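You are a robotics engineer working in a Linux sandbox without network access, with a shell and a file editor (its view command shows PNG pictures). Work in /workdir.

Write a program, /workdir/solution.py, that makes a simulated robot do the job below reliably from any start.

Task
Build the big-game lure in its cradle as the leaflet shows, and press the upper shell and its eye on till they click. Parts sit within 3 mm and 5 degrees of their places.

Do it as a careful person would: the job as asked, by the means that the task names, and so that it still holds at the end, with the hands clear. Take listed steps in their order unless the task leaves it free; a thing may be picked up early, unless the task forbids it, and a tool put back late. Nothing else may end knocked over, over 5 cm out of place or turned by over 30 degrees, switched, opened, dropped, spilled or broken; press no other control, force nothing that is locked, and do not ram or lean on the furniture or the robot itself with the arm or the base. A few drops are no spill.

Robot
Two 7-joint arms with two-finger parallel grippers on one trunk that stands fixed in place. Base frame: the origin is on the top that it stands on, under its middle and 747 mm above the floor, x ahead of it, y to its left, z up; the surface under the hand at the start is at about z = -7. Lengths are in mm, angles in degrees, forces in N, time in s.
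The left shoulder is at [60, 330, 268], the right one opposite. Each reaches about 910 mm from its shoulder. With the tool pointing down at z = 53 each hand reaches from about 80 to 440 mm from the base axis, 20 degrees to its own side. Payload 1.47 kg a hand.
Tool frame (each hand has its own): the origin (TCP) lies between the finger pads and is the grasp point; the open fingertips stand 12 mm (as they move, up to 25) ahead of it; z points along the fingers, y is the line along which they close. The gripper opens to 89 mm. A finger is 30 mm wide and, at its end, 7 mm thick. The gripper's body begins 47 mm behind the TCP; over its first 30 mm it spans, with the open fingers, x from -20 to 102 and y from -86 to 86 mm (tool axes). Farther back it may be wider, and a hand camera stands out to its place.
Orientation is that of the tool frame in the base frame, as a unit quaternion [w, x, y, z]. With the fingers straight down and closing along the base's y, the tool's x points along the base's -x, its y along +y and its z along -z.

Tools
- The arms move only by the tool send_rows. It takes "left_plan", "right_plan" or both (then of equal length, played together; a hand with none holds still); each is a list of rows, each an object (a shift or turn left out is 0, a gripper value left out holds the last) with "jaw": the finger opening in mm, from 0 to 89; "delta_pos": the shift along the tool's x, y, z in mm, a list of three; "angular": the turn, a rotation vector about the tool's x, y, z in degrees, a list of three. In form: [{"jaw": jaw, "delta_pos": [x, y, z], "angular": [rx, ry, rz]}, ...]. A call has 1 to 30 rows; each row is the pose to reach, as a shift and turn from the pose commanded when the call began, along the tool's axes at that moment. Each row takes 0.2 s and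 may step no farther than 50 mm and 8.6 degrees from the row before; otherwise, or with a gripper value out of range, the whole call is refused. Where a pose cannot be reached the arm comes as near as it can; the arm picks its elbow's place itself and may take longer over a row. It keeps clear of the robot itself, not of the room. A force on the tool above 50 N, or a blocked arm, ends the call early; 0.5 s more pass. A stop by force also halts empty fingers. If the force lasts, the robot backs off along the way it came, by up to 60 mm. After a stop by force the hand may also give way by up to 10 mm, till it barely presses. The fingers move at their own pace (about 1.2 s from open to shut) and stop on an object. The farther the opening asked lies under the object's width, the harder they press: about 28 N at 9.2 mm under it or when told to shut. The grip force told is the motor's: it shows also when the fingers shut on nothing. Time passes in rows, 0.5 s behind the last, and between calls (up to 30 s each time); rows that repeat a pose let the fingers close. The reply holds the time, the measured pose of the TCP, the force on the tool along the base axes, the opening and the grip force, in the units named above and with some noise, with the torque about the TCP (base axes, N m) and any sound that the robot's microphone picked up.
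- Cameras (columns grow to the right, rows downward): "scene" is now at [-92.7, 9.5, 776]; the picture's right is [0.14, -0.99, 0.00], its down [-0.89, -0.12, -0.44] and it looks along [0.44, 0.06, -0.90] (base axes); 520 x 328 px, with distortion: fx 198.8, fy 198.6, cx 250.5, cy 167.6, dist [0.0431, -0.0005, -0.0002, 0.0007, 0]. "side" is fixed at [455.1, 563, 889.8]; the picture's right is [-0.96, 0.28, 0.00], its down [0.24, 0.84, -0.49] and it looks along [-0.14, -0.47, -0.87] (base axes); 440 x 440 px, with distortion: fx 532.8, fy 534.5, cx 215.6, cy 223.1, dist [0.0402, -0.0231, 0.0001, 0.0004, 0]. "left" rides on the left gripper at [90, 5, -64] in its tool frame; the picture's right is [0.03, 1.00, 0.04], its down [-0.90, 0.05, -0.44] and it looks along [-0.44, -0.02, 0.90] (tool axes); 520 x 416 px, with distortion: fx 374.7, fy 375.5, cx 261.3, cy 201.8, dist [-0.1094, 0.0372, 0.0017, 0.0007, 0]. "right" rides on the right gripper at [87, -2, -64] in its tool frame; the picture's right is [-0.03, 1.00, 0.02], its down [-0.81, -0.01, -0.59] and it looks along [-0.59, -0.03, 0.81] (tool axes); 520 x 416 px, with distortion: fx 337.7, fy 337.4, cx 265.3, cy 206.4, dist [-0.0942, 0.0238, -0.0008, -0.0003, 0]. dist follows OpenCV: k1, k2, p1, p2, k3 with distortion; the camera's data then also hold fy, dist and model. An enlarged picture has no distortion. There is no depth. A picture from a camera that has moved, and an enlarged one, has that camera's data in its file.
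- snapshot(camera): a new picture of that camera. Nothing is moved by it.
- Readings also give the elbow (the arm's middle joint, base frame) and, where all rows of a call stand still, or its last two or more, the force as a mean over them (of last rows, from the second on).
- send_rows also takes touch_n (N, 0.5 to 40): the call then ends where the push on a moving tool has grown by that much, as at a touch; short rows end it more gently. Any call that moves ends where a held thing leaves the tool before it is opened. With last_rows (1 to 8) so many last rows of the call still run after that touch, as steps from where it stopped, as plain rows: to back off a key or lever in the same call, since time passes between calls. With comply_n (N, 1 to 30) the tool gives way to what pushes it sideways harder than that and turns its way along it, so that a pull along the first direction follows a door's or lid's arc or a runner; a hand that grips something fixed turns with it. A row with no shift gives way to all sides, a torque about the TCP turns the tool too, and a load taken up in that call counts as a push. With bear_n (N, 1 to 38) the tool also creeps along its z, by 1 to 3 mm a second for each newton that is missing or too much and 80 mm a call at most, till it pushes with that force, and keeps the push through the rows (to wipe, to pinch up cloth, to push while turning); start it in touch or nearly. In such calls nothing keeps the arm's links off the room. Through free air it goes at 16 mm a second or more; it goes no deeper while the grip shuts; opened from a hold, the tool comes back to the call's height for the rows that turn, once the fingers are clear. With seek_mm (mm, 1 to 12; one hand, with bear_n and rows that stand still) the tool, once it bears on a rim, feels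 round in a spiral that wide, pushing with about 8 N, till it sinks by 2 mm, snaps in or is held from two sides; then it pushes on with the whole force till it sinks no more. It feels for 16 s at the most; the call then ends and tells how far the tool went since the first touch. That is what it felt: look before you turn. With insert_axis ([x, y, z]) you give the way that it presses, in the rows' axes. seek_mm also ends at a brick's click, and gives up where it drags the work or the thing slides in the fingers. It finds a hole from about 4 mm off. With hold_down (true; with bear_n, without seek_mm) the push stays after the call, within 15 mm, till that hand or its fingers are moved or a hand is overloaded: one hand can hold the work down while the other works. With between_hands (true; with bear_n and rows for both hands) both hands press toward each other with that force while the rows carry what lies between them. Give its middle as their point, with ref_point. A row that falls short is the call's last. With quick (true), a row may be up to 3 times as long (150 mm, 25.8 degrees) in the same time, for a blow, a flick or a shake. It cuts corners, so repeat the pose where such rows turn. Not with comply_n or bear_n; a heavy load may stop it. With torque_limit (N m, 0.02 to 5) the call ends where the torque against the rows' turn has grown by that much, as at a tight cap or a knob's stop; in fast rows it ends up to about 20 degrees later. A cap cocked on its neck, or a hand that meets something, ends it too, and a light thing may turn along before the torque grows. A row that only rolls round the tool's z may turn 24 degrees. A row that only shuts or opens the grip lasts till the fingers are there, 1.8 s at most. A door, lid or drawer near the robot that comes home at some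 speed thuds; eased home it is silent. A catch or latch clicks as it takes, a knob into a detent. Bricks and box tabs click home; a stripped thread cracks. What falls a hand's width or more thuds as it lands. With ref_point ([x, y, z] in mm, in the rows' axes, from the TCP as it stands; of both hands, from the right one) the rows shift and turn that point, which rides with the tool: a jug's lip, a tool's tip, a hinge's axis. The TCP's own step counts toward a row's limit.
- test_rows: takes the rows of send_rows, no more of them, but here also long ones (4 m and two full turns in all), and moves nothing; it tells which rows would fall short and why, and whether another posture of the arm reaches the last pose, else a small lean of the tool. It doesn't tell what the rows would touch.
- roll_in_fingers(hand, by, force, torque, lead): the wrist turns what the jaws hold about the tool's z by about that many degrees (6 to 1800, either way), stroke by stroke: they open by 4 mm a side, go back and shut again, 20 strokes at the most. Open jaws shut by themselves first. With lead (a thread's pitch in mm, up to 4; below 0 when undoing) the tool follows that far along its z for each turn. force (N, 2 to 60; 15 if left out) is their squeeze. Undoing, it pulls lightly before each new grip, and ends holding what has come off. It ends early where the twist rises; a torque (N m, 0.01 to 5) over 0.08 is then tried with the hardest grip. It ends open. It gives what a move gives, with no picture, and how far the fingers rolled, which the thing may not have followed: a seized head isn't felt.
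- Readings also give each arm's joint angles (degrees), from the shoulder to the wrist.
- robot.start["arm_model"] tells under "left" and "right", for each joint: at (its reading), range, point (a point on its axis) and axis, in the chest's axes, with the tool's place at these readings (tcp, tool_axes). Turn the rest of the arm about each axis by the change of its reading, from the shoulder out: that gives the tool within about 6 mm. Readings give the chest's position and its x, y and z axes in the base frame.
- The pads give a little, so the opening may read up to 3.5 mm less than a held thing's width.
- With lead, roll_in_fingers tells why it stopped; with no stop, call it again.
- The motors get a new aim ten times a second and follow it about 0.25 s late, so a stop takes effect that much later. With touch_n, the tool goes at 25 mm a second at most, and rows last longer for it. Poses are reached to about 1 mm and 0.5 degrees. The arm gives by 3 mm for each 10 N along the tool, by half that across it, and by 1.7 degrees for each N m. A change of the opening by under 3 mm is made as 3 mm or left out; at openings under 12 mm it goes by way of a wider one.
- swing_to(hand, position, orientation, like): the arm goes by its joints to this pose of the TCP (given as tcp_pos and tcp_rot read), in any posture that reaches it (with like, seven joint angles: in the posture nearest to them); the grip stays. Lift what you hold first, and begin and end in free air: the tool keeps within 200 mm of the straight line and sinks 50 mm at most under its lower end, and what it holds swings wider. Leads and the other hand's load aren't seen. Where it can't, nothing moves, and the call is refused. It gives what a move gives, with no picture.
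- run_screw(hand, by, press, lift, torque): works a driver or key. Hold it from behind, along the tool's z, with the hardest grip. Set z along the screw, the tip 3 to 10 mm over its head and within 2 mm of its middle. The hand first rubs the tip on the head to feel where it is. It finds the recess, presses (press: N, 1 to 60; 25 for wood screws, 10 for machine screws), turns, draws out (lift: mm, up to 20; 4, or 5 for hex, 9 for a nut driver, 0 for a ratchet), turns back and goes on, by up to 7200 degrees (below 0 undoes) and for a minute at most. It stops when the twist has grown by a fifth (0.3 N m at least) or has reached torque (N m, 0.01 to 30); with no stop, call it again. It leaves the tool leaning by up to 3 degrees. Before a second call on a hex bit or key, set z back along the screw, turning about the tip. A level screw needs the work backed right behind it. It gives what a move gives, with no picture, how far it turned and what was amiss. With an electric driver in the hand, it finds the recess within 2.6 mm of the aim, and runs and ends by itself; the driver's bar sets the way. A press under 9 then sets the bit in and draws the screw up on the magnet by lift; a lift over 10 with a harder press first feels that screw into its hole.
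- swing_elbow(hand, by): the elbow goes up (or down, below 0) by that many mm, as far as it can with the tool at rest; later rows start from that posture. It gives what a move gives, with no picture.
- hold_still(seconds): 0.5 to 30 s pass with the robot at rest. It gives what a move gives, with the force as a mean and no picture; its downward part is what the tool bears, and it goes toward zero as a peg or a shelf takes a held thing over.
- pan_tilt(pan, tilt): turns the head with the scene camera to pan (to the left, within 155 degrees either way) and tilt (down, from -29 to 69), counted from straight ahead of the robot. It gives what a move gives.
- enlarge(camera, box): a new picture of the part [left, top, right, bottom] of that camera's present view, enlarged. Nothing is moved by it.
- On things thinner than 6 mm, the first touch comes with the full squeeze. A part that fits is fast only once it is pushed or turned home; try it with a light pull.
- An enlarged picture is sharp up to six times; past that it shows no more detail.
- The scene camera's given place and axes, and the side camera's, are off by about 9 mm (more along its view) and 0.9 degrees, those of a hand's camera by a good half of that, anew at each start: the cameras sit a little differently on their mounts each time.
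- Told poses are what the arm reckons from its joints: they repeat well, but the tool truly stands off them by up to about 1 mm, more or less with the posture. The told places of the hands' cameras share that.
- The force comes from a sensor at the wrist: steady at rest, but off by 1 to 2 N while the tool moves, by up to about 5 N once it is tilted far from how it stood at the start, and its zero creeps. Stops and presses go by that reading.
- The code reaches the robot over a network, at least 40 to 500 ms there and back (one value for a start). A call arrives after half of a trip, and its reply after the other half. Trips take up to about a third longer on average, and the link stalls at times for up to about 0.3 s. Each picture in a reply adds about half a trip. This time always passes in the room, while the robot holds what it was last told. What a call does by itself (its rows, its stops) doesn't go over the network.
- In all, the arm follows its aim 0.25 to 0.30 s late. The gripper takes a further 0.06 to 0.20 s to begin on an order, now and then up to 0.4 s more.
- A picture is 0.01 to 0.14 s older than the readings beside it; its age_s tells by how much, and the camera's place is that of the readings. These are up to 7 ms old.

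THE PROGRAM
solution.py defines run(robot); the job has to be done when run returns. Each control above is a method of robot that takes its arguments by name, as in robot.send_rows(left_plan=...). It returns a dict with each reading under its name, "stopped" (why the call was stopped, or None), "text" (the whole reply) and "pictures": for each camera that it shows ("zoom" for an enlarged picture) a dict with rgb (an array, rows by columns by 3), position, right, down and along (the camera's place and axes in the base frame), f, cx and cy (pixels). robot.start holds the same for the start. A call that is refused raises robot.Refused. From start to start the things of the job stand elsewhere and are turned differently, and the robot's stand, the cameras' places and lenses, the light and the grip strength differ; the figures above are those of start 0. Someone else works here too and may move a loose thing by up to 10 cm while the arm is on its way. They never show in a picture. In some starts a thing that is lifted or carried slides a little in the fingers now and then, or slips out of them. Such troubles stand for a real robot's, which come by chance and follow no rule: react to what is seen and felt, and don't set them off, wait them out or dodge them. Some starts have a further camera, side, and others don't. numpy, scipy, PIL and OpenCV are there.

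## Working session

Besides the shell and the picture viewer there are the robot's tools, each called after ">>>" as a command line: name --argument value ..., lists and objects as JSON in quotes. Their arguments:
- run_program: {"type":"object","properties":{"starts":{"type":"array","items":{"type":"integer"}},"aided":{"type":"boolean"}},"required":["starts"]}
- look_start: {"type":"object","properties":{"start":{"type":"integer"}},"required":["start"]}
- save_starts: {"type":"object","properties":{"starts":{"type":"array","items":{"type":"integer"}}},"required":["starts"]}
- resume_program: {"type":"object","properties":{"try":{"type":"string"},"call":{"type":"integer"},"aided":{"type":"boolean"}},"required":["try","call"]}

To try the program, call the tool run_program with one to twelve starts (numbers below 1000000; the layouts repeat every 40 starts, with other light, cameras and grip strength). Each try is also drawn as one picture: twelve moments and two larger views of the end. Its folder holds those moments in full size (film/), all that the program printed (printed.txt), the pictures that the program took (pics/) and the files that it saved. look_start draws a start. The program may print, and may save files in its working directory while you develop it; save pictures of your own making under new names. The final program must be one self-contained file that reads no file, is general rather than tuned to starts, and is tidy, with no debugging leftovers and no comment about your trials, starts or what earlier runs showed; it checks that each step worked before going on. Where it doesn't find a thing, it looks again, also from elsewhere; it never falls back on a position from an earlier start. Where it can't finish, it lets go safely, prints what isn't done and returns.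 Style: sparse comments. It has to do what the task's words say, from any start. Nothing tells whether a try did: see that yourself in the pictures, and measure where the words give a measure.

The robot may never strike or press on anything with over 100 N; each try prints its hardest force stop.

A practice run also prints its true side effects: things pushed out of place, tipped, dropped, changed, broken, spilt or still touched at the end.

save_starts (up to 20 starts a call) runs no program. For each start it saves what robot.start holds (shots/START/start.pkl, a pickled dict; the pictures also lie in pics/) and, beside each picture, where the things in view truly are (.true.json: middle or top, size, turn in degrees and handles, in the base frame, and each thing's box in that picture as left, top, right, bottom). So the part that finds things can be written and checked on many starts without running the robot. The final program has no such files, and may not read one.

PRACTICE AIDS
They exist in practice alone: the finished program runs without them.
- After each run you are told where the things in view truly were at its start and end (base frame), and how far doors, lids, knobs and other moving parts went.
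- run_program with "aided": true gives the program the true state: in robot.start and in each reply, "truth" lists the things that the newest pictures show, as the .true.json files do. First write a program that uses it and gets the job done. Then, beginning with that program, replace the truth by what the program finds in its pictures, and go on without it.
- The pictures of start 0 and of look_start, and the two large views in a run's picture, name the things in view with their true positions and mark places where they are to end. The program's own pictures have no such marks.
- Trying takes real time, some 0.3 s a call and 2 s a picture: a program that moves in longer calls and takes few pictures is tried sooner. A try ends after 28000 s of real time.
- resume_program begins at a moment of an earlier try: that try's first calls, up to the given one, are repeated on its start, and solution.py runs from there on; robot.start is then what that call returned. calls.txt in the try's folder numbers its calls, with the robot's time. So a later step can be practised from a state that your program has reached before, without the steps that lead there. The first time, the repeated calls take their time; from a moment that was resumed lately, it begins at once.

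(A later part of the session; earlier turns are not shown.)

View /workdir/v/show_b.png

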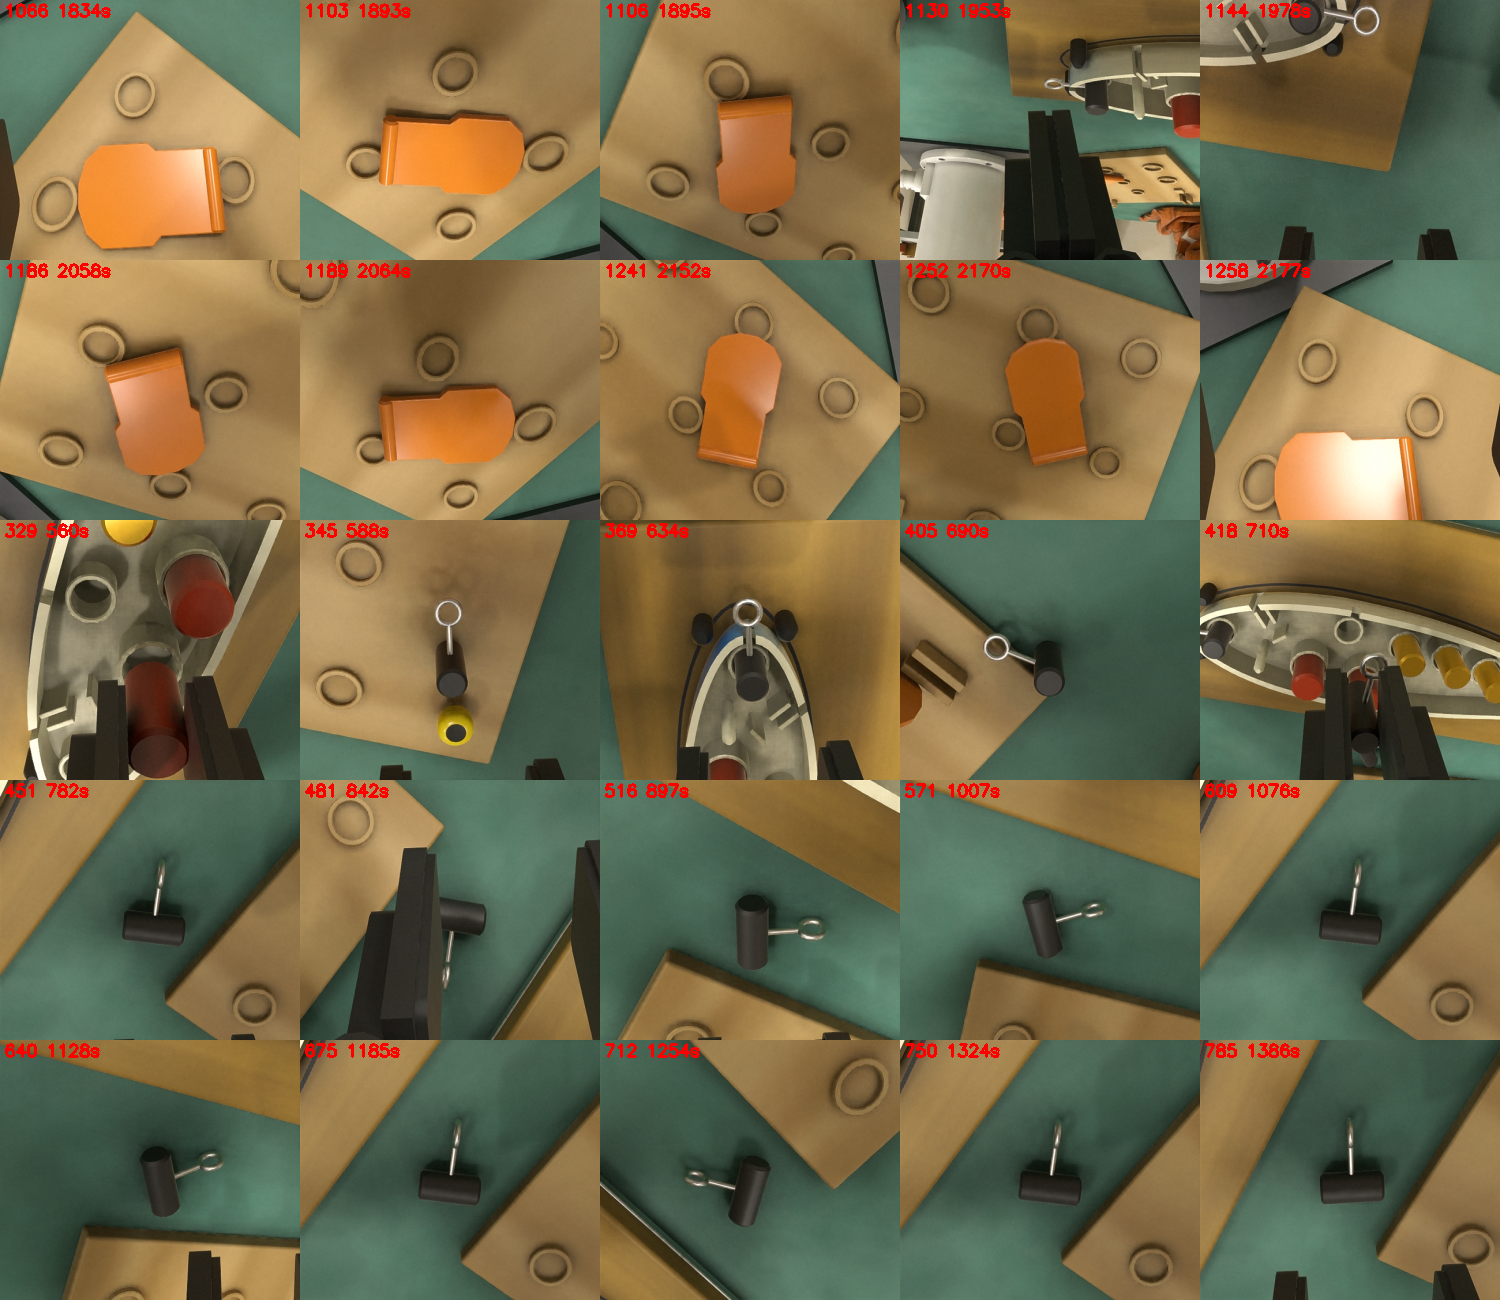

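```bash
cd /workdir && md5sum solution.py bak/solution_final_030.py && wc -l solution.py src/*.py
```

```text
ac2db81bc0ea64175bde6cf55a8a51d8  solution.py
ac2db81bc0ea64175bde6cf55a8a51d8  bak/solution_final_030.py
  2165 solution.py
   325 src/a_geo.py
   474 src/b_vision.py
   208 src/c_arm.py
   108 src/d_1room.py
   125 src/d_2grips.py
   376 src/d_3job.py
   579 src/d_4job.py
    47 src/dev.py
    26 src/e1.py
    57 src/e2.py
    26 src/e3.py
    64 src/x0.py
    20 src/x1.py
    20 src/x2.py
  4620 total
```

```bash
cd /workdir && cat src/d_4job.py
```

```text
class Cornered(Trouble):
    """No grip fits the parts where they lie."""

    def __init__(self, kind, parts):
        super().__init__(f"there is no way to take the {kind}")
        self.parts = parts


class Lost(Trouble):
    """A part is nowhere to be found, so that trying again is of no use."""


class Job(Bench):
    def __init__(self, robot):
        super().__init__(robot)
        self.tried, self.origin = [], None
        self.mishaps = (Trouble, robot.Refused, ValueError, cv2.error)

    # planning

    def obstacles(self, part):
        """Points of the other parts, and of the surfaces that the fingertips may come close to."""
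        slab = grid(*(np.arange(low, high + 1, 5) for low, high in CRADLE_TOP.T), (0, -7, -14)) * self.scale
        fixed = self.fixed_parts()
        others = [other for other in self.loose if other is not part] + [p for p in fixed if "shell" not in p.kind]
        surfaces = [self.ground, self.bumps, apply(self.cradle, slab)] + [p.cloud() for p in fixed if "shell" in p.kind]
        return np.concatenate([other.cloud() for other in others]), np.concatenate(surfaces)

    def gap(self, pose, opening, obstacles):
        things, surfaces = (hand_gap(pose, opening, points) for points in obstacles)
        corners = apply(inv(self.cradle) @ pose, np.concatenate([grid(*box) for box in hand_boxes(opening)]))
        low, high = CRADLE_TOP * self.scale
        slab = np.c_[low - corners[:, :2], corners[:, :2] - high, corners[:, 2]].max(1).min()
        surfaces = min(surfaces, slab, corners[:, 2].min() + CRADLE_HEIGHT * self.scale)
        return min(things, 3.5 + surfaces, 5.5 + 3 * surfaces)

    def pose_cost(self, arm, pose, width, obstacles, load):
        reach = max(self.room.cost(arm, pose), self.room.cost(arm, self.raised(pose, load)))
        gap = self.gap(pose, width + 6, obstacles) if reach < 70 else 0
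        return reach + min(max(0, (5 - gap) / 1.2) ** 2, 100) + 30 * (gap < 0)

    def distrust(self, part, grip):
        """The extra cost of a part, and of a grip on it, that did not work before."""
        return sum(2 + 3 * (norm(rotvec(inv(plan.grip.tool) @ grip.tool)) < 4)
                   for plan in self.tried if norm(plan.part.centre - part.centre) < 8)

    def free_places(self, part, grip):
        """Poses on the cradle's margin, or on the closed lure, at which the part can be let go."""
        others = [other.cloud()[::3, :2] for other in self.loose + self.fixed_parts() if other is not part]
        taken, places = KDTree(np.concatenate(others)), []
        for spot in FREE_SPOTS + SPOTS_ON_LURE * (part.kind == "eye"):
            for place in round_about(shift(*np.multiply(spot, self.scale)), 30):
                points = apply(place @ grip.rest, part.shape.cloud[::3])
                low = points[points[:, 2] < 1.5, :2] / self.scale
                free = spot in SPOTS_ON_LURE or taken.query(apply(self.cradle, points)[:, :2])[0].min() > 4
                if free and (low > CRADLE_TOP[0]).all() and (low < CRADLE_TOP[1]).all():
                    places.append(self.cradle @ place @ grip.release)
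        return places

    def plans_with(self, arm, part, grip, step, near):
        """For one grip: the easiest way to put the part down, with the easiest way to take it from each side."""
        load, obstacles = apply(inv(grip.tool), part.shape.cloud[::7]), self.obstacles(part)

        def costs(poses, held=grip):
            tools = [pose @ held.tool for pose in poses]
            return np.array([self.pose_cost(arm, tool, held.width, obstacles, load) for tool in tools])

        poses = likenesses(part)
        picks = costs(poses)
        if picks.min() > 70:
            return []
        goals = likenesses(self.in_place(step)) if grip.rest is None else self.free_places(part, grip)
        if not goals:
            return []
        puts = costs(goals)
        if part.lying and grip.rest is grip.release:
            easiest, later = puts.argsort()[:30], righting_grips(part, self.scale)[:3]
            goals = [goals[k] for k in easiest]
            puts = puts[easiest] + [min(20, *(costs(likenesses(self.part(part.kind, goal)), held).min()
                                              for held in later)) for goal in goals]
        if near is not None:
            picks += [min(3, norm(rotvec(inv(near) @ pose @ grip.tool)) / 12) for pose in poses]
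        best = [side[picks[side].argmin()] for side in np.array_split(range(len(poses)), min(3, len(poses)))]
        return [Plan(picks[k] + puts.min(), arm, part, grip, poses[k] @ grip.tool, goals[puts.argmin()]) for k in best]

    def plans(self, arms, parts, step, near=None):
        """Ways to bring one of the parts to its place, or to a free spot first; the easiest come first."""
        options, ready = [], []
        for arm, part in product(arms, parts):
            for grip in grips_for(part, self.scale) if part.kind == step.kind else shifting_grips(part):
                extra = 8 * part.lying + 20 * (arm is not self.arm_for(part.centre)) * (len(arms) > 1)
                options.append((grip.cost + self.distrust(part, grip) + extra, arm, part, grip))
        for least, arm, part, grip in sorted(options, key=lambda option: option[0]):
            while ready and ready[0].cost <= least + 1:
                yield ready.pop(0)
            ready += [plan._replace(cost=plan.cost + least) for plan in self.plans_with(arm, part, grip, step, near)]
            ready.sort(key=lambda plan: plan.cost)
        yield from ready

    def choose(self, arms, parts, step, near=None):
        """The easiest plan that the arm can follow, and the pose above the part."""
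        for plan in islice(self.plans(arms, parts, step, near), 60):
            if plan.cost > 70 + self.distrust(plan.part, plan.grip):
                log('plan cost', plan.cost)
                break
            self.use(plan.arm)
            load, put = apply(inv(plan.grip.tool), plan.part.shape.cloud[::7]), plan.goal @ plan.grip.tool
            above, across = self.raised(plan.tool, load), self.raised(put, load)
            way = self.room.route(plan.arm, plan.arm.pose, above) + [plan.tool, above]
            if plan.arm.can_follow(way + self.room.route(plan.arm, above, across, load) + [put]):
                log('plan', step.name, plan.arm.side, plan.cost, 'tool', plan.tool, 'grip', plan.grip.tool, 'put', put)
                return plan, above
        raise Cornered(step.kind, parts)

    def widest_opening(self, pose, part, width):
        obstacles = self.obstacles(part)
        least = min(4.0, self.gap(pose, width + 6, obstacles) - 0.3)
        return next(width + more for more in (16, 12, 9, 6) if self.gap(pose, width + more, obstacles) >= least)

    # taking

    def examine(self, part, views):
        """Measures the part and its neighbours in close views."""
        near = [other for other in self.loose + self.fixed_parts()[1:] if other is not part
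                and norm(other.centre - part.centre) < 40 + part.shape.radius + other.shape.radius]
        fixed = [other for other in near if other not in self.loose]
        pose, share = surest(relocate(part, views, solids_of(group, True)) for group in (near, fixed))
        if share < (0.8 if part.kind in ROUND else 0.72) and not part.shape.large:
            pixel, level = views[-1].project(part.centre), part.cloud()[:, 2].min()
            readings = readings_at(pixel, part.kind, part.shape, views[-1], level, near, True)
            fits = [relocate(other, views, solids_of(near, True))
                    for other in cheapest_first((-merit, other) for other, merit in readings)[:6]]
            pose, share = surest([(pose, share)] + [(other, merit - 0.08) for other, merit in fits])
        log('examine', part.kind, share, pose, 'moved', apply(pose, part.shape.centre) - part.centre, 'foot', apply(pose, part.shape.cloud)[:, 2].min() - self.table, view=views[-1], parts=[part, *near], scale=self.scale)
        if share < (0.62 if part.kind in ROUND else 0.46 if part.kind == "lip" else 0.52):
            self.forget(part)
            raise Trouble(f"the {part.kind} is not where it was")
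        part.pose = pose
        part.settle(views[-1], self.table - (2 if len(views) == 1 else 6))
        board, foot, self.bumps = self.table + BOARD_HEIGHT, part.cloud()[:, 2].min(), NOTHING
        if not part.shape.large and foot < board - 4.5:
            self.bumps = boards_beside(part, near, views, board)
        elif not part.shape.large and foot < board + 4.5:
            self.bumps = np.concatenate([bumps_around(part, near, view, board) for view in views])
        for other in near:
            if other in self.loose and len(views) > 1 and not other.shape.large:
                pose, share = relocate(other, views, solids_of([part] + [rest for rest in near if rest is not other]))
                if share > 0.6:
                    other.pose = pose
                if coincide(part, other, views[-1]) and not part.shape.large:
                    self.forget(other)

    def close_view(self, part, yaws=()):
        """A view of the part from one of the yaws, or without any from where the hand is."""
        radius, distance, tiles = (125, 260, 2) if part.shape.large else (part.shape.radius + 28, 180, 1)
        points = around(part.centre, radius)
        return self.look_from(points, distance, yaws, tiles=tiles, subject=part) if yaws else self.look(points, tiles)

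    def study(self, part):
        self.use(self.arm_for(part.centre))
        first = self.close_view(part, range(-180, 180, 60))
        self.examine(part, [first])
        self.examine(part, [first, self.close_view(part, [tool_yaw(first.tool) + side for side in (-100, 100)])])

    def approach(self, parts, step):
        """Picks one of the parts, measures it from two sides and gives the plan, with the hand above it."""
        plan, above = self.choose(self.arms, parts, step)
        part = plan.part
        try:
            aside = self.close_view(part, [tool_yaw(above) + side for side in (-80, 80)])
            self.examine(part, [aside])
            for _ in range(3):
                self.move(above, jaw=self.widest_opening(plan.tool, part, plan.grip.width))
                self.examine(part, [aside, self.close_view(part)])
                plan, above = self.choose([self.arm], [part], step, plan.tool)
                if norm(rotvec(inv(self.arm.pose) @ above)) < 25:
                    break
        finally:
            self.tried.append(plan)
        self.move(above, jaw=self.widest_opening(plan.tool, part, plan.grip.width))
        return plan

    def go_for(self, step):
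        """Approaches a part for the step, or else a neighbour that may be in its way; gives the plan."""
        for _ in range(2):
            self.search([step.kind])
            parts = [part for part in self.loose if part.kind == step.kind]
            if parts:
                break
        else:
            raise Lost(f"no {step.kind} is to be seen")
        try:
            return self.approach([part for part in parts if self.over_lure(part.centre)] or parts, step)
        except Cornered as cornered:
            parts = cornered.parts
        for part in parts:
            self.study(part)
        body = KDTree(np.concatenate([part.cloud() for part in parts]))
        others = [other for other in self.loose if other not in parts and not other.shape.large]
        for group in (parts, [other for other in others if body.query(other.cloud())[0].min() < 25]):
            with suppress(Cornered):
                return self.approach(group, step)
        for part in parts:
            self.forget(part)
        raise Cornered(step.kind, parts)

    def take(self, plan):
        """Grips the part and lifts it."""
        arm, part, above, width = self.arm, plan.part, self.arm.aim, plan.grip.width
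        opening = self.widest_opening(plan.tool, part, width)
        way_in = shift(*(40 * unit(UP - plan.tool[2, 1] * plan.tool[:3, 1]))) @ plan.tool
        self.forget(part)
        arm.follow([way_in], jaw=opening)
        touched = arm.follow([plan.tool], 3, touch_n=6)
        if touched and norm((arm.pose - plan.tool)[:3, 3]) > 3:
            raise Trouble(f"the fingers met something above the {part.kind}")
        if part.kind == "lip" and part.lying and not touched:
            # the fingertips feel for the ground, and leave room for how they advance as they shut
            advance = (tip_reach(opening) - tip_reach(width)) * plan.tool[2, 2]
            arm.follow([shift(z=-3 - advance) @ plan.tool], 0.8, touch_n=4)
            arm.follow([shift(z=advance) @ arm.aim])
        stopped = arm.set_jaw(width + 4.5, width + 1.2, width - 2.1, 0)
        log('gripped', arm.opening, width, 'from', opening, 'off', inv(plan.tool) @ arm.pose, arm.force)
        if stopped or not -(10 if width > 30 else 3.6) < arm.opening - width < 3 or arm.opening < 1.2:
            arm.set_jaw(opening)
            raise Trouble(f"the fingers missed the {part.kind}")
        self.origin = plan.tool @ inv(plan.grip.tool)
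        x, _, z = apply(inv(arm.pose), plan.tool[:3, 3])
        self.held = self.part(part.kind, shift(x, 0, z) @ inv(plan.grip.tool))
        arm.follow([way_in, above], 12)

    # putting

    def sight_line(self):
        """The way from the camera to the near side of the held part, in the tool frame."""
        sights = self.held.cloud() - (self.arm.mount @ self.arm.mount_error)[:3, 3]
        return unit(sights[norm(sights) < np.percentile(norm(sights), 20 if self.held.kind == "lip" else 80)].mean(0))

    def sight_held(self, view):
        """Corrects the held part's pose in the hand by the view, in case it has slid."""
        held, shape = self.held, self.held.shape
        pose, across, pads = view.tool @ held.pose, view.tool[:3, 1], apply(view.tool, [0, 0, 18])
        sight = view.tool[:3, :3] @ self.sight_line()
        axes = np.c_[np.cross(across, sight), across, sight]
        sigmas = [2, 1, 2 if shape.large else 0.15] + ([0.2, 0.5, 0.2] if held.kind == "lip" else [1.5] * 3)
        pitches = np.r_[0, -6:7] * (1.5 if shape.large else 4)
        slides = match(shape, [nudged(pose, np.r_[0, 0, 0, pitch * across], pads) for pitch in pitches],
                       view, 16, 0.5, 2)
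        if held.kind == "lip" and abs(held.pose[1, 1]) > 0.7 and held.pose[0, 0] > 0:
            # seen edge on from the blade's end, the lip shows only its sideways place
            sigmas, slides = [0.05, 1, 0.05, 0.2, 0.05, 0.2], []
        found, share = fit(shape, pose, [view], sigmas, axes=axes)
        for slid in slides:
            slid = shift(*(sight * ((pads - apply(slid @ inv(pose), pads)) @ sight))) @ slid
            slid, more = fit(shape, slid, [view], np.multiply(sigmas, 2), (2.5, 2, 1.5, 1, 0.6, 0.4), axes)
            if more > share + 0.12:
                found, share = slid, more
        if held.kind == "hanger":
            found, share = fit(shape, with_ring(shape, found, [view], within=40)[0], [view], sigmas, axes=axes)
< truncated lines 262-272 >
...nd(self.held.centre, reach)),
                       around((self.lure @ place)[:3, 3], reach + 21)]
        view = self.look(points, 1 + self.held.shape.large)
        return self.sight_work(view, [self.sight_held(view)])

    def tool_for(self, place):
        return self.lure @ place @ inv(self.held.pose)

    def beside(self, above):
        """Poses near this one from which the camera sees the work past the held shell; the best come first."""
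        top, options = self.topmost(), []
        points = apply(top.pose, top.shape.marks[::3, :3])
        for offset in grid((0, 45, -45), (-115, -90, -65, 65, 90, 115), (0, 50)):
            pose = shift(*apply(turn(z=tool_yaw(above)), offset)) @ above
            seen = self.arm.would_see(pose, points, solids_of([self.part(self.held.kind, pose @ self.held.pose)], True))
            options.append((self.room.cost(self.arm, pose, self.load()) + norm(offset) / 15 - 15 * seen.mean(), pose))
        return cheapest_first(options)[:6]

    def hover(self, place):
        """Carries the held part over its place, and on the way looks at both."""
        for _ in range(3):
            above = self.raised(self.tool_for(place), self.load())
            self.move(*self.beside(above) if self.held.shape.large else [above])
            if self.sight(place):
                return self.move(self.raised(self.tool_for(place), self.load()))
            if self.held.shape.large:
                self.set_down(self.origin)
            self.find_work()
            if not self.held:
                break
        raise Trouble("the cradle is not where it was")

    def lower(self, tool):
        """Lowers the hand straight to a little under the pose's height, till it touches; gives the height left."""
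        arm = self.arm
        touched = arm.follow([shift(z=tool[2, 3] - 4.5 - arm.aim[2, 3]) @ arm.aim], 1.5, touch_n=5)
        log('lowered', touched, arm.pose[2, 3] - tool[2, 3], inv(tool) @ arm.pose, arm.force)
        return arm.pose[2, 3] - tool[2, 3] if touched else None

    def feel(self, pattern):
        """Rubs the held part about under a light push; tells whether it sank into its guide."""
        arm, start, force = self.arm, self.arm.aim, self.arm.force
        frame, last = levelled(start @ self.held.pose), start
        for x, y, yaw in pattern:
            pose = frame @ shift(x, y, -1.6) @ turn(z=yaw) @ inv(frame) @ start
            arm.aim, last = last, pose
            arm.confirm(pose, arm.send([pose] * 2))
            log('  feel', x, y, yaw, (arm.pose - start)[:3, 3], arm.force)
            if arm.pose[2, 3] < start[2, 3] - 1.0:
                return True
            if norm((arm.force - force)[:2]) > 11:
                break
        arm.aim = last
        arm.follow([start])
        return False

    def slide_held(self, drop):
        """Moves the held part's pose along the camera's line of sight, so that it lies lower by about drop."""
        sight = self.sight_line()
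        self.held.pose = shift(*(sight * drop / max(-self.arm.pose[2, :3] @ sight, 0.7))) @ self.held.pose

    def release(self):
        part = self.part(self.held.kind, self.arm.pose @ self.held.pose)
        self.arm.set_jaw(self.widest_opening(self.arm.pose, part, self.arm.opening))
        self.held = None
        with suppress(Trouble):
            self.arm.follow([shift(z=18) @ self.arm.aim, shift(z=18) @ self.raised(self.arm.aim)], 10)
        return part

    def sway_down(self, tool):
        """Sways the upper shell down over the lip, on which it would tip in the fingers without being felt."""
        arm, frame = self.arm, self.lure @ LIP_SLOT
        arm.follow([frame @ shift(*offset) @ inv(frame) @ tool for offset in SWAY], 3, touch_n=5)
        log('swayed', arm.aim[2, 3] - tool[2, 3], arm.force)
        arm.follow([shift(z=arm.aim[2, 3] - tool[2, 3]) @ tool])

    def ease_in(self, tool, entry, lenient):
        """Lowers the held part, feeling for its guide; tells whether it went down to its place."""
        kind, first = self.held.kind, self.lower(tool)
        if first is None:
            return False
        left, home = first, max(3.0 if kind in SNAP_ON else 1.7, min(first - 8, 7) * (kind == "lip"))
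        for _ in range(5):
            if left < home or not any(self.feel(pattern) for pattern in rubs_for(kind, entry - left)):
                break
            left = self.lower(tool)
            if left is None:
                break
        if left is not None and left < max(home, (entry - 5) * lenient, min(first - entry + 1, 5)):
            return True
        if 1.5 < abs(first - entry + 0.3) < 4.2 and kind in (*CYLINDERS, "eye"):
            self.slide_held(first - entry)
        return False

    def insert(self, step, goal):
        arm, place, entry = self.arm, inv(self.lure) @ goal, step.entry * self.scale
        for attempt in range(3):
            self.hover(place)
            if not arm.follow([shift(z=entry + 6) @ self.tool_for(place)], 5, touch_n=6):
                if not self.held.shape.large:
                    self.sight(place)
                tool = self.tool_for(place)
                arm.follow([shift(z=entry + 4) @ tool], 2, touch_n=6)
                if step.kind == "upper shell":
                    self.sway_down(shift(z=entry) @ tool)
                if self.ease_in(tool, entry, attempt == 2):
                    return self.release()
            arm.follow([self.raised(arm.aim, self.load())], 10)
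        raise Trouble(f"the {step.name} does not go in")

    def set_down(self, goal):
        tool = goal @ inv(self.held.pose)
        self.move(self.raised(tool, self.load()))
        if not self.arm.follow([shift(z=7) @ tool], 4, touch_n=6):
            self.lower(tool)
        self.loose.append(self.release())

    def put_aside(self, plan):
        self.move(self.raised(plan.goal @ inv(self.held.pose), self.load()))
        with suppress(Trouble):
            self.sight_held(self.look(apply(self.arm.pose, around(self.held.centre, self.held.shape.radius + 15))))
        self.set_down(plan.goal)
        self.loose[-1].pose = plan.goal @ inv(plan.grip.release) @ plan.grip.rest

    def press(self, step):
        """Presses the part home with the shut fingertips, till it clicks."""
        arm = self.arm
        for x, deeper in ((0, 0), (0, 2), (40, 2), (-40, 2)):
            top = (*STUD, 24.4) if step.kind == "eye" else (x, 2, SHELL_HEIGHT)
            spot = apply(self.lure, np.multiply(top, self.scale))
            self.touch(spot + UP, 5)
            arm.send([arm.aim] * 10, bear_n=38)
            log('bear', arm.force, arm.clicked)
            if deeper and not arm.clicked:
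                arm.send([arm.aim @ shift(z=deeper * k / 8) for k in range(1, 9)])
            arm.send([shift(z=0.3 * norm(arm.force) + 4) @ arm.aim] * 2)
            arm.follow([shift(z=25) @ self.raised(arm.aim)], 10)
            if arm.clicked:
                return
        self.loose.append(self.in_place(step))
        raise Trouble(f"the {step.name} does not click")

    # checking

    def seat_of(self, step, view):
        """The part's pose if the view shows it in its place."""
        part = self.in_place(step)
        shape, poses, sigmas = part.shape, [part.pose], [0.1, 0.1, 2, 0.2, 0.2, 3]
        blockers = solids_of([self.in_place(other) for other in self.built if other is not step], True)
        if shape.large:
            poses, sigmas, blockers = poses + match(shape, poses, view, 6, 0.7), [2, 2, 2, 1, 1, 1], ()
        pose, share = best_fit(shape, poses, [view], sigmas, reaches=(3, 2, 1.5, 1, 0.6, 0.4), blockers=blockers)
        pose, clarity = with_ring(shape, pose, [view], blockers)
        off = np.abs(apply(pose, shape.cloud) - part.cloud()).max(0)
        log('CHECK', step.name, share, clarity, off, view=view, parts=[part], scale=self.scale)
        if share > 0.55 and clarity > 0.36 and norm(off[:2]) < 4 and off[2] < (4 if step.kind in SNAP_ON else 2.3):
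            return pose

    def check(self, step):
        """Looks, if need be from three sides, whether the part sits in its place. If not, it counts as loose again."""
        part, views = self.in_place(step), []
        points, large = around(part.centre, part.shape.radius + 25), part.shape.large
        for sides in [(-90, 90), (-50, 130), (50, -130)] if large else [(), (-60,), (60,)]:
            yaws = [heading(part.pose[:3, 0]) + side for side in sides]
            with suppress(Trouble):
                views.append(self.look_from(points, 260 if large else 190, yaws, tiles=1 + large) if yaws
                             else self.look(points))
                if not large:
                    self.sight_work(views[-1], [part])
                pose = self.seat_of(step, views[-1])
                if pose is not None:
                    if large:
                        self.lure = shift(*pose[:2, 3], self.lure[2, 3]) @ turn(z=heading(pose[:3, 0]))
                    return
        self.last_seen[part.kind] = part.centre
        if views:
            part.pose, share = relocate(part, views[-2:], () if large else solids_of(self.fixed_parts(), True))
            self.loose += [part] if share > 0.55 else []
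        raise Trouble(f"the {step.name} does not sit in its place")

    def overview(self):
        """A view of the whole lure from its side."""
        self.use(self.arm_for(self.lure[:3, 3]))
        view = self.look_from(around(self.lure[:3, 3], 130), 250,
                              [heading(self.lure[:3, 0]) + 90 * k for k in (-1, 1)], tiles=2)
        if not self.sight_work(view):
            self.find_work()
            raise Trouble("the lure is not where it was")
        return view

    def inspect(self):
        """Before the lure is closed: looks whether all that is in it still sits in its place."""
        view = self.overview()
        for step in [step for step in self.built[1:] if self.seat_of(step, view) is None]:
            self.built.remove(step)
            self.check(step)
            self.built.append(step)

    def off_centre(self):
        """Looks how far the lure lies ahead of its place in the cradle."""
        view = self.overview()
        poses = [self.lure @ shift(x, 0, -SHELL_HEIGHT * self.scale) for x in (0, -2, 2)]
        cradle, share = best_fit(self.shapes["cradle"], poses, [view], [2, 2, 0.01, 0.01, 0.01, 1],
                                 blockers=solids_of(self.fixed_parts()[1:], True))
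        log('OFF', share, inv(cradle) @ self.lure)
        if share < 0.45:
            raise Trouble("the cradle's pegs are not to be seen")
        return (inv(cradle) @ self.lure)[0, 3]

    def centre(self):
        """Slides the closed lure, under the fingertips, to the middle of the play that the cradle's pegs leave it."""
        for _ in range(3):
            off = self.off_centre()
            if abs(off) < 1:
                return
            self.touch(apply(self.lure, [0, 2, SHELL_HEIGHT * self.scale]) + UP, 5)
            log('  drag from', self.arm.pose, self.arm.force)
            # the arm gives by about a millimetre before the lure slides
            pressed, back = shift(z=-3) @ self.arm.aim, -(off + np.sign(off)) * self.lure[:3, 0]
            self.arm.follow([pressed, shift(*back) @ pressed], 0.5)
            log('  drag to', self.arm.pose, self.arm.force)
            self.arm.follow([shift(z=25) @ self.raised(self.arm.aim)], 10)

    # the whole

    def places_back(self):
        """Where the held part may go: where it came from, to the easiest free spots, or straight down."""
        arm, held = self.arm, self.held
        points = apply(self.origin, held.shape.cloud)
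        rest = shift(*-points.mean(0)[:2], -points[:, 2].min()) @ self.origin
        grip, obstacles = Grip(0, inv(held.pose), arm.opening, rest, rest), self.obstacles(held)
        spots = cheapest_first((self.pose_cost(arm, spot @ grip.tool, grip.width, obstacles, self.load()), spot)
                               for spot in self.free_places(held, grip))
        below = shift(z=self.table - lowest(arm.pose, self.load())) @ arm.pose @ held.pose
        return ([self.origin] + spots[:6:5] + [self.origin] * 2)[:3] + [below]

    def recover(self):
        """Lifts the hand clear and sets down what it still holds."""
        arm = self.arm
        for attempt in range(4):
            with suppress(*self.mishaps):
                if self.held:
                    arm.set_jaw(0)
                    self.last_seen[self.held.kind] = arm.pose[:3, 3]
                    if arm.opening < 1.2:
                        self.held = None
                arm.follow([self.raised(arm.aim, self.load())], 10)
                if self.held:
                    self.set_down(self.places_back()[attempt])
                return

    def persist(self, action, *arguments, times=3):
        for _ in range(times - 1):
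            try:
                return action(*arguments)
            except Lost:
                raise
            except self.mishaps as trouble:
                print(f"Trying again: {trouble}.")
                self.recover()
        return action(*arguments)

    def next_step(self):
        if self.held:
            raise Trouble(f"the {self.held.kind} is still in the hand")
        step = next(step for step in STEPS if step not in self.built)
        if step.kind == "upper shell" and not any(plan.part.kind == step.kind for plan in self.tried):
            self.inspect()
        for _ in range(6):
            plan = self.go_for(step)
            self.take(plan)
            if plan.grip.rest is None:
                break
            self.put_aside(plan)
        else:
            raise Trouble(f"the {step.kind} does not stay upright")
        self.arm.clicked = False
        self.insert(step, plan.goal)
        self.check(step)
        if step.kind in SNAP_ON:
            self.press(step)
        self.built.append(step)
        self.tried = []

    def build(self):
        try:
            self.persist(self.clear_view)
            self.persist(self.find_cradle)
            self.persist(self.calibrate, self.right)
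            self.search(["weight", "rattle", "hanger", "lip", "eye"], 2, 4)
            self.persist(self.calibrate, self.left)
            self.search(["lower shell", "upper shell"], 1, 3)
            for _ in range(2 * len(STEPS)):
                if len(self.built) < len(STEPS):
                    self.persist(self.next_step, times=12)
            if len(self.built) == len(STEPS):
                self.persist(self.centre)
        except self.mishaps as trouble:
            print(f"Giving up: {trouble}.")
            self.recover()
        with suppress(*self.mishaps):
            self.park()
        undone = [step.name for step in STEPS if step not in self.built]
        print(f"Not done: {', '.join(undone)}." if undone else "The lure is built.")


def run(robot):
    Job(robot).build()
```

```bash
cd /workdir && ls runs | tail -20 && ls runs/031_start2013 && cat runs/031_start2013/printed.txt | head -60 && sed -n 1050,1095p runs/031_start2013/calls.txt | cut -c1-260
```

```text
029_start1033
029_start1034
029_start1036
029_start1038
030_start2008
030_start2009
030_start2017
030_start2018
030_start2019
030_start2020
030_start2031
030_start2035
031_start2001
031_start2004
031_start2007
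031_start2013
031_start2025
031_start2028
031_start2032
031_start2039
calls.txt
film
film.png
pics
printed.txt
solution.py
Trying again: the part slipped out of the fingers.
Trying again: the fingers met something above the hanger.
Trying again: the fingers met something above the hanger.
Trying again: the fingers met something above the hanger.
Trying again: the fingers met something above the hanger.
Trying again: the fingers met something above the hanger.
Trying again: the fingers met something above the hanger.
Trying again: the fingers met something above the hanger.
Trying again: the fingers met something above the hanger.
Trying again: the fingers met something above the hanger.
Trying again: the fingers met something above the hanger.
Trying again: the part slipped out of the fingers.
Trying again: the fingers missed the lip.
Trying again: the fingers missed the lip.
Trying again: the fingers missed the lip.
Trying again: the fingers missed the lip.
Trying again: the fingers missed the lip.
Trying again: the lip is not where it was.
Trying again: the fingers missed the lip.
Trying again: the eye is not where it was.
Trying again: the fingers met something above the eye.
Trying again: the fingers met something above the eye.
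Trying again: the fingers met something above the eye.
Trying again: the fingers met something above the eye.
Trying again: the fingers met something above the eye.
The lure is built.
1050 1802.2 s test_rows
1051 1806.1 s swing_to
1052 1807.9 s send_rows
1053 1808.2 s enlarge
1054 1810.3 s test_rows
1055 1811.8 s test_rows
1056 1812.1 s test_rows
1057 1813.3 s test_rows
1058 1813.8 s test_rows
1059 1815.1 s send_rows
1060 1816.4 s send_rows
1061 1820.2 s send_rows
1062 1822.7 s send_rows
1063 1824.1 s send_rows
1064 1831.0 s send_rows
1065 1833.5 s send_rows
1066 1834.0 s test_rows
1067 1835.4 s swing_to
1068 1837.8 s swing_to
1069 1840.4 s swing_to
1070 1840.8 s enlarge
1071 1841.7 s test_rows
1072 1843.5 s send_rows
1073 1847.0 s send_rows
1074 1849.7 s send_rows
1075 1851.2 s send_rows
1076 1853.9 s send_rows
1077 1854.4 s test_rows
1078 1856.4 s swing_to
1079 1858.6 s swing_to
1080 1859.1 s test_rows
1081 1859.7 s test_rows
1082 1862.2 s swing_to
1083 1863.7 s swing_to
1084 1864.1 s enlarge
1085 1867.4 s send_rows
1086 1867.9 s test_rows
1087 1870.2 s send_rows
1088 1870.5 s enlarge
1089 1871.1 s enlarge
1090 1871.7 s enlarge
1091 1872.3 s enlarge
1092 1872.9 s enlarge
1093 1873.5 s enlarge
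1094 1874.1 s enlarge
1095 1874.8 s enlarge
```

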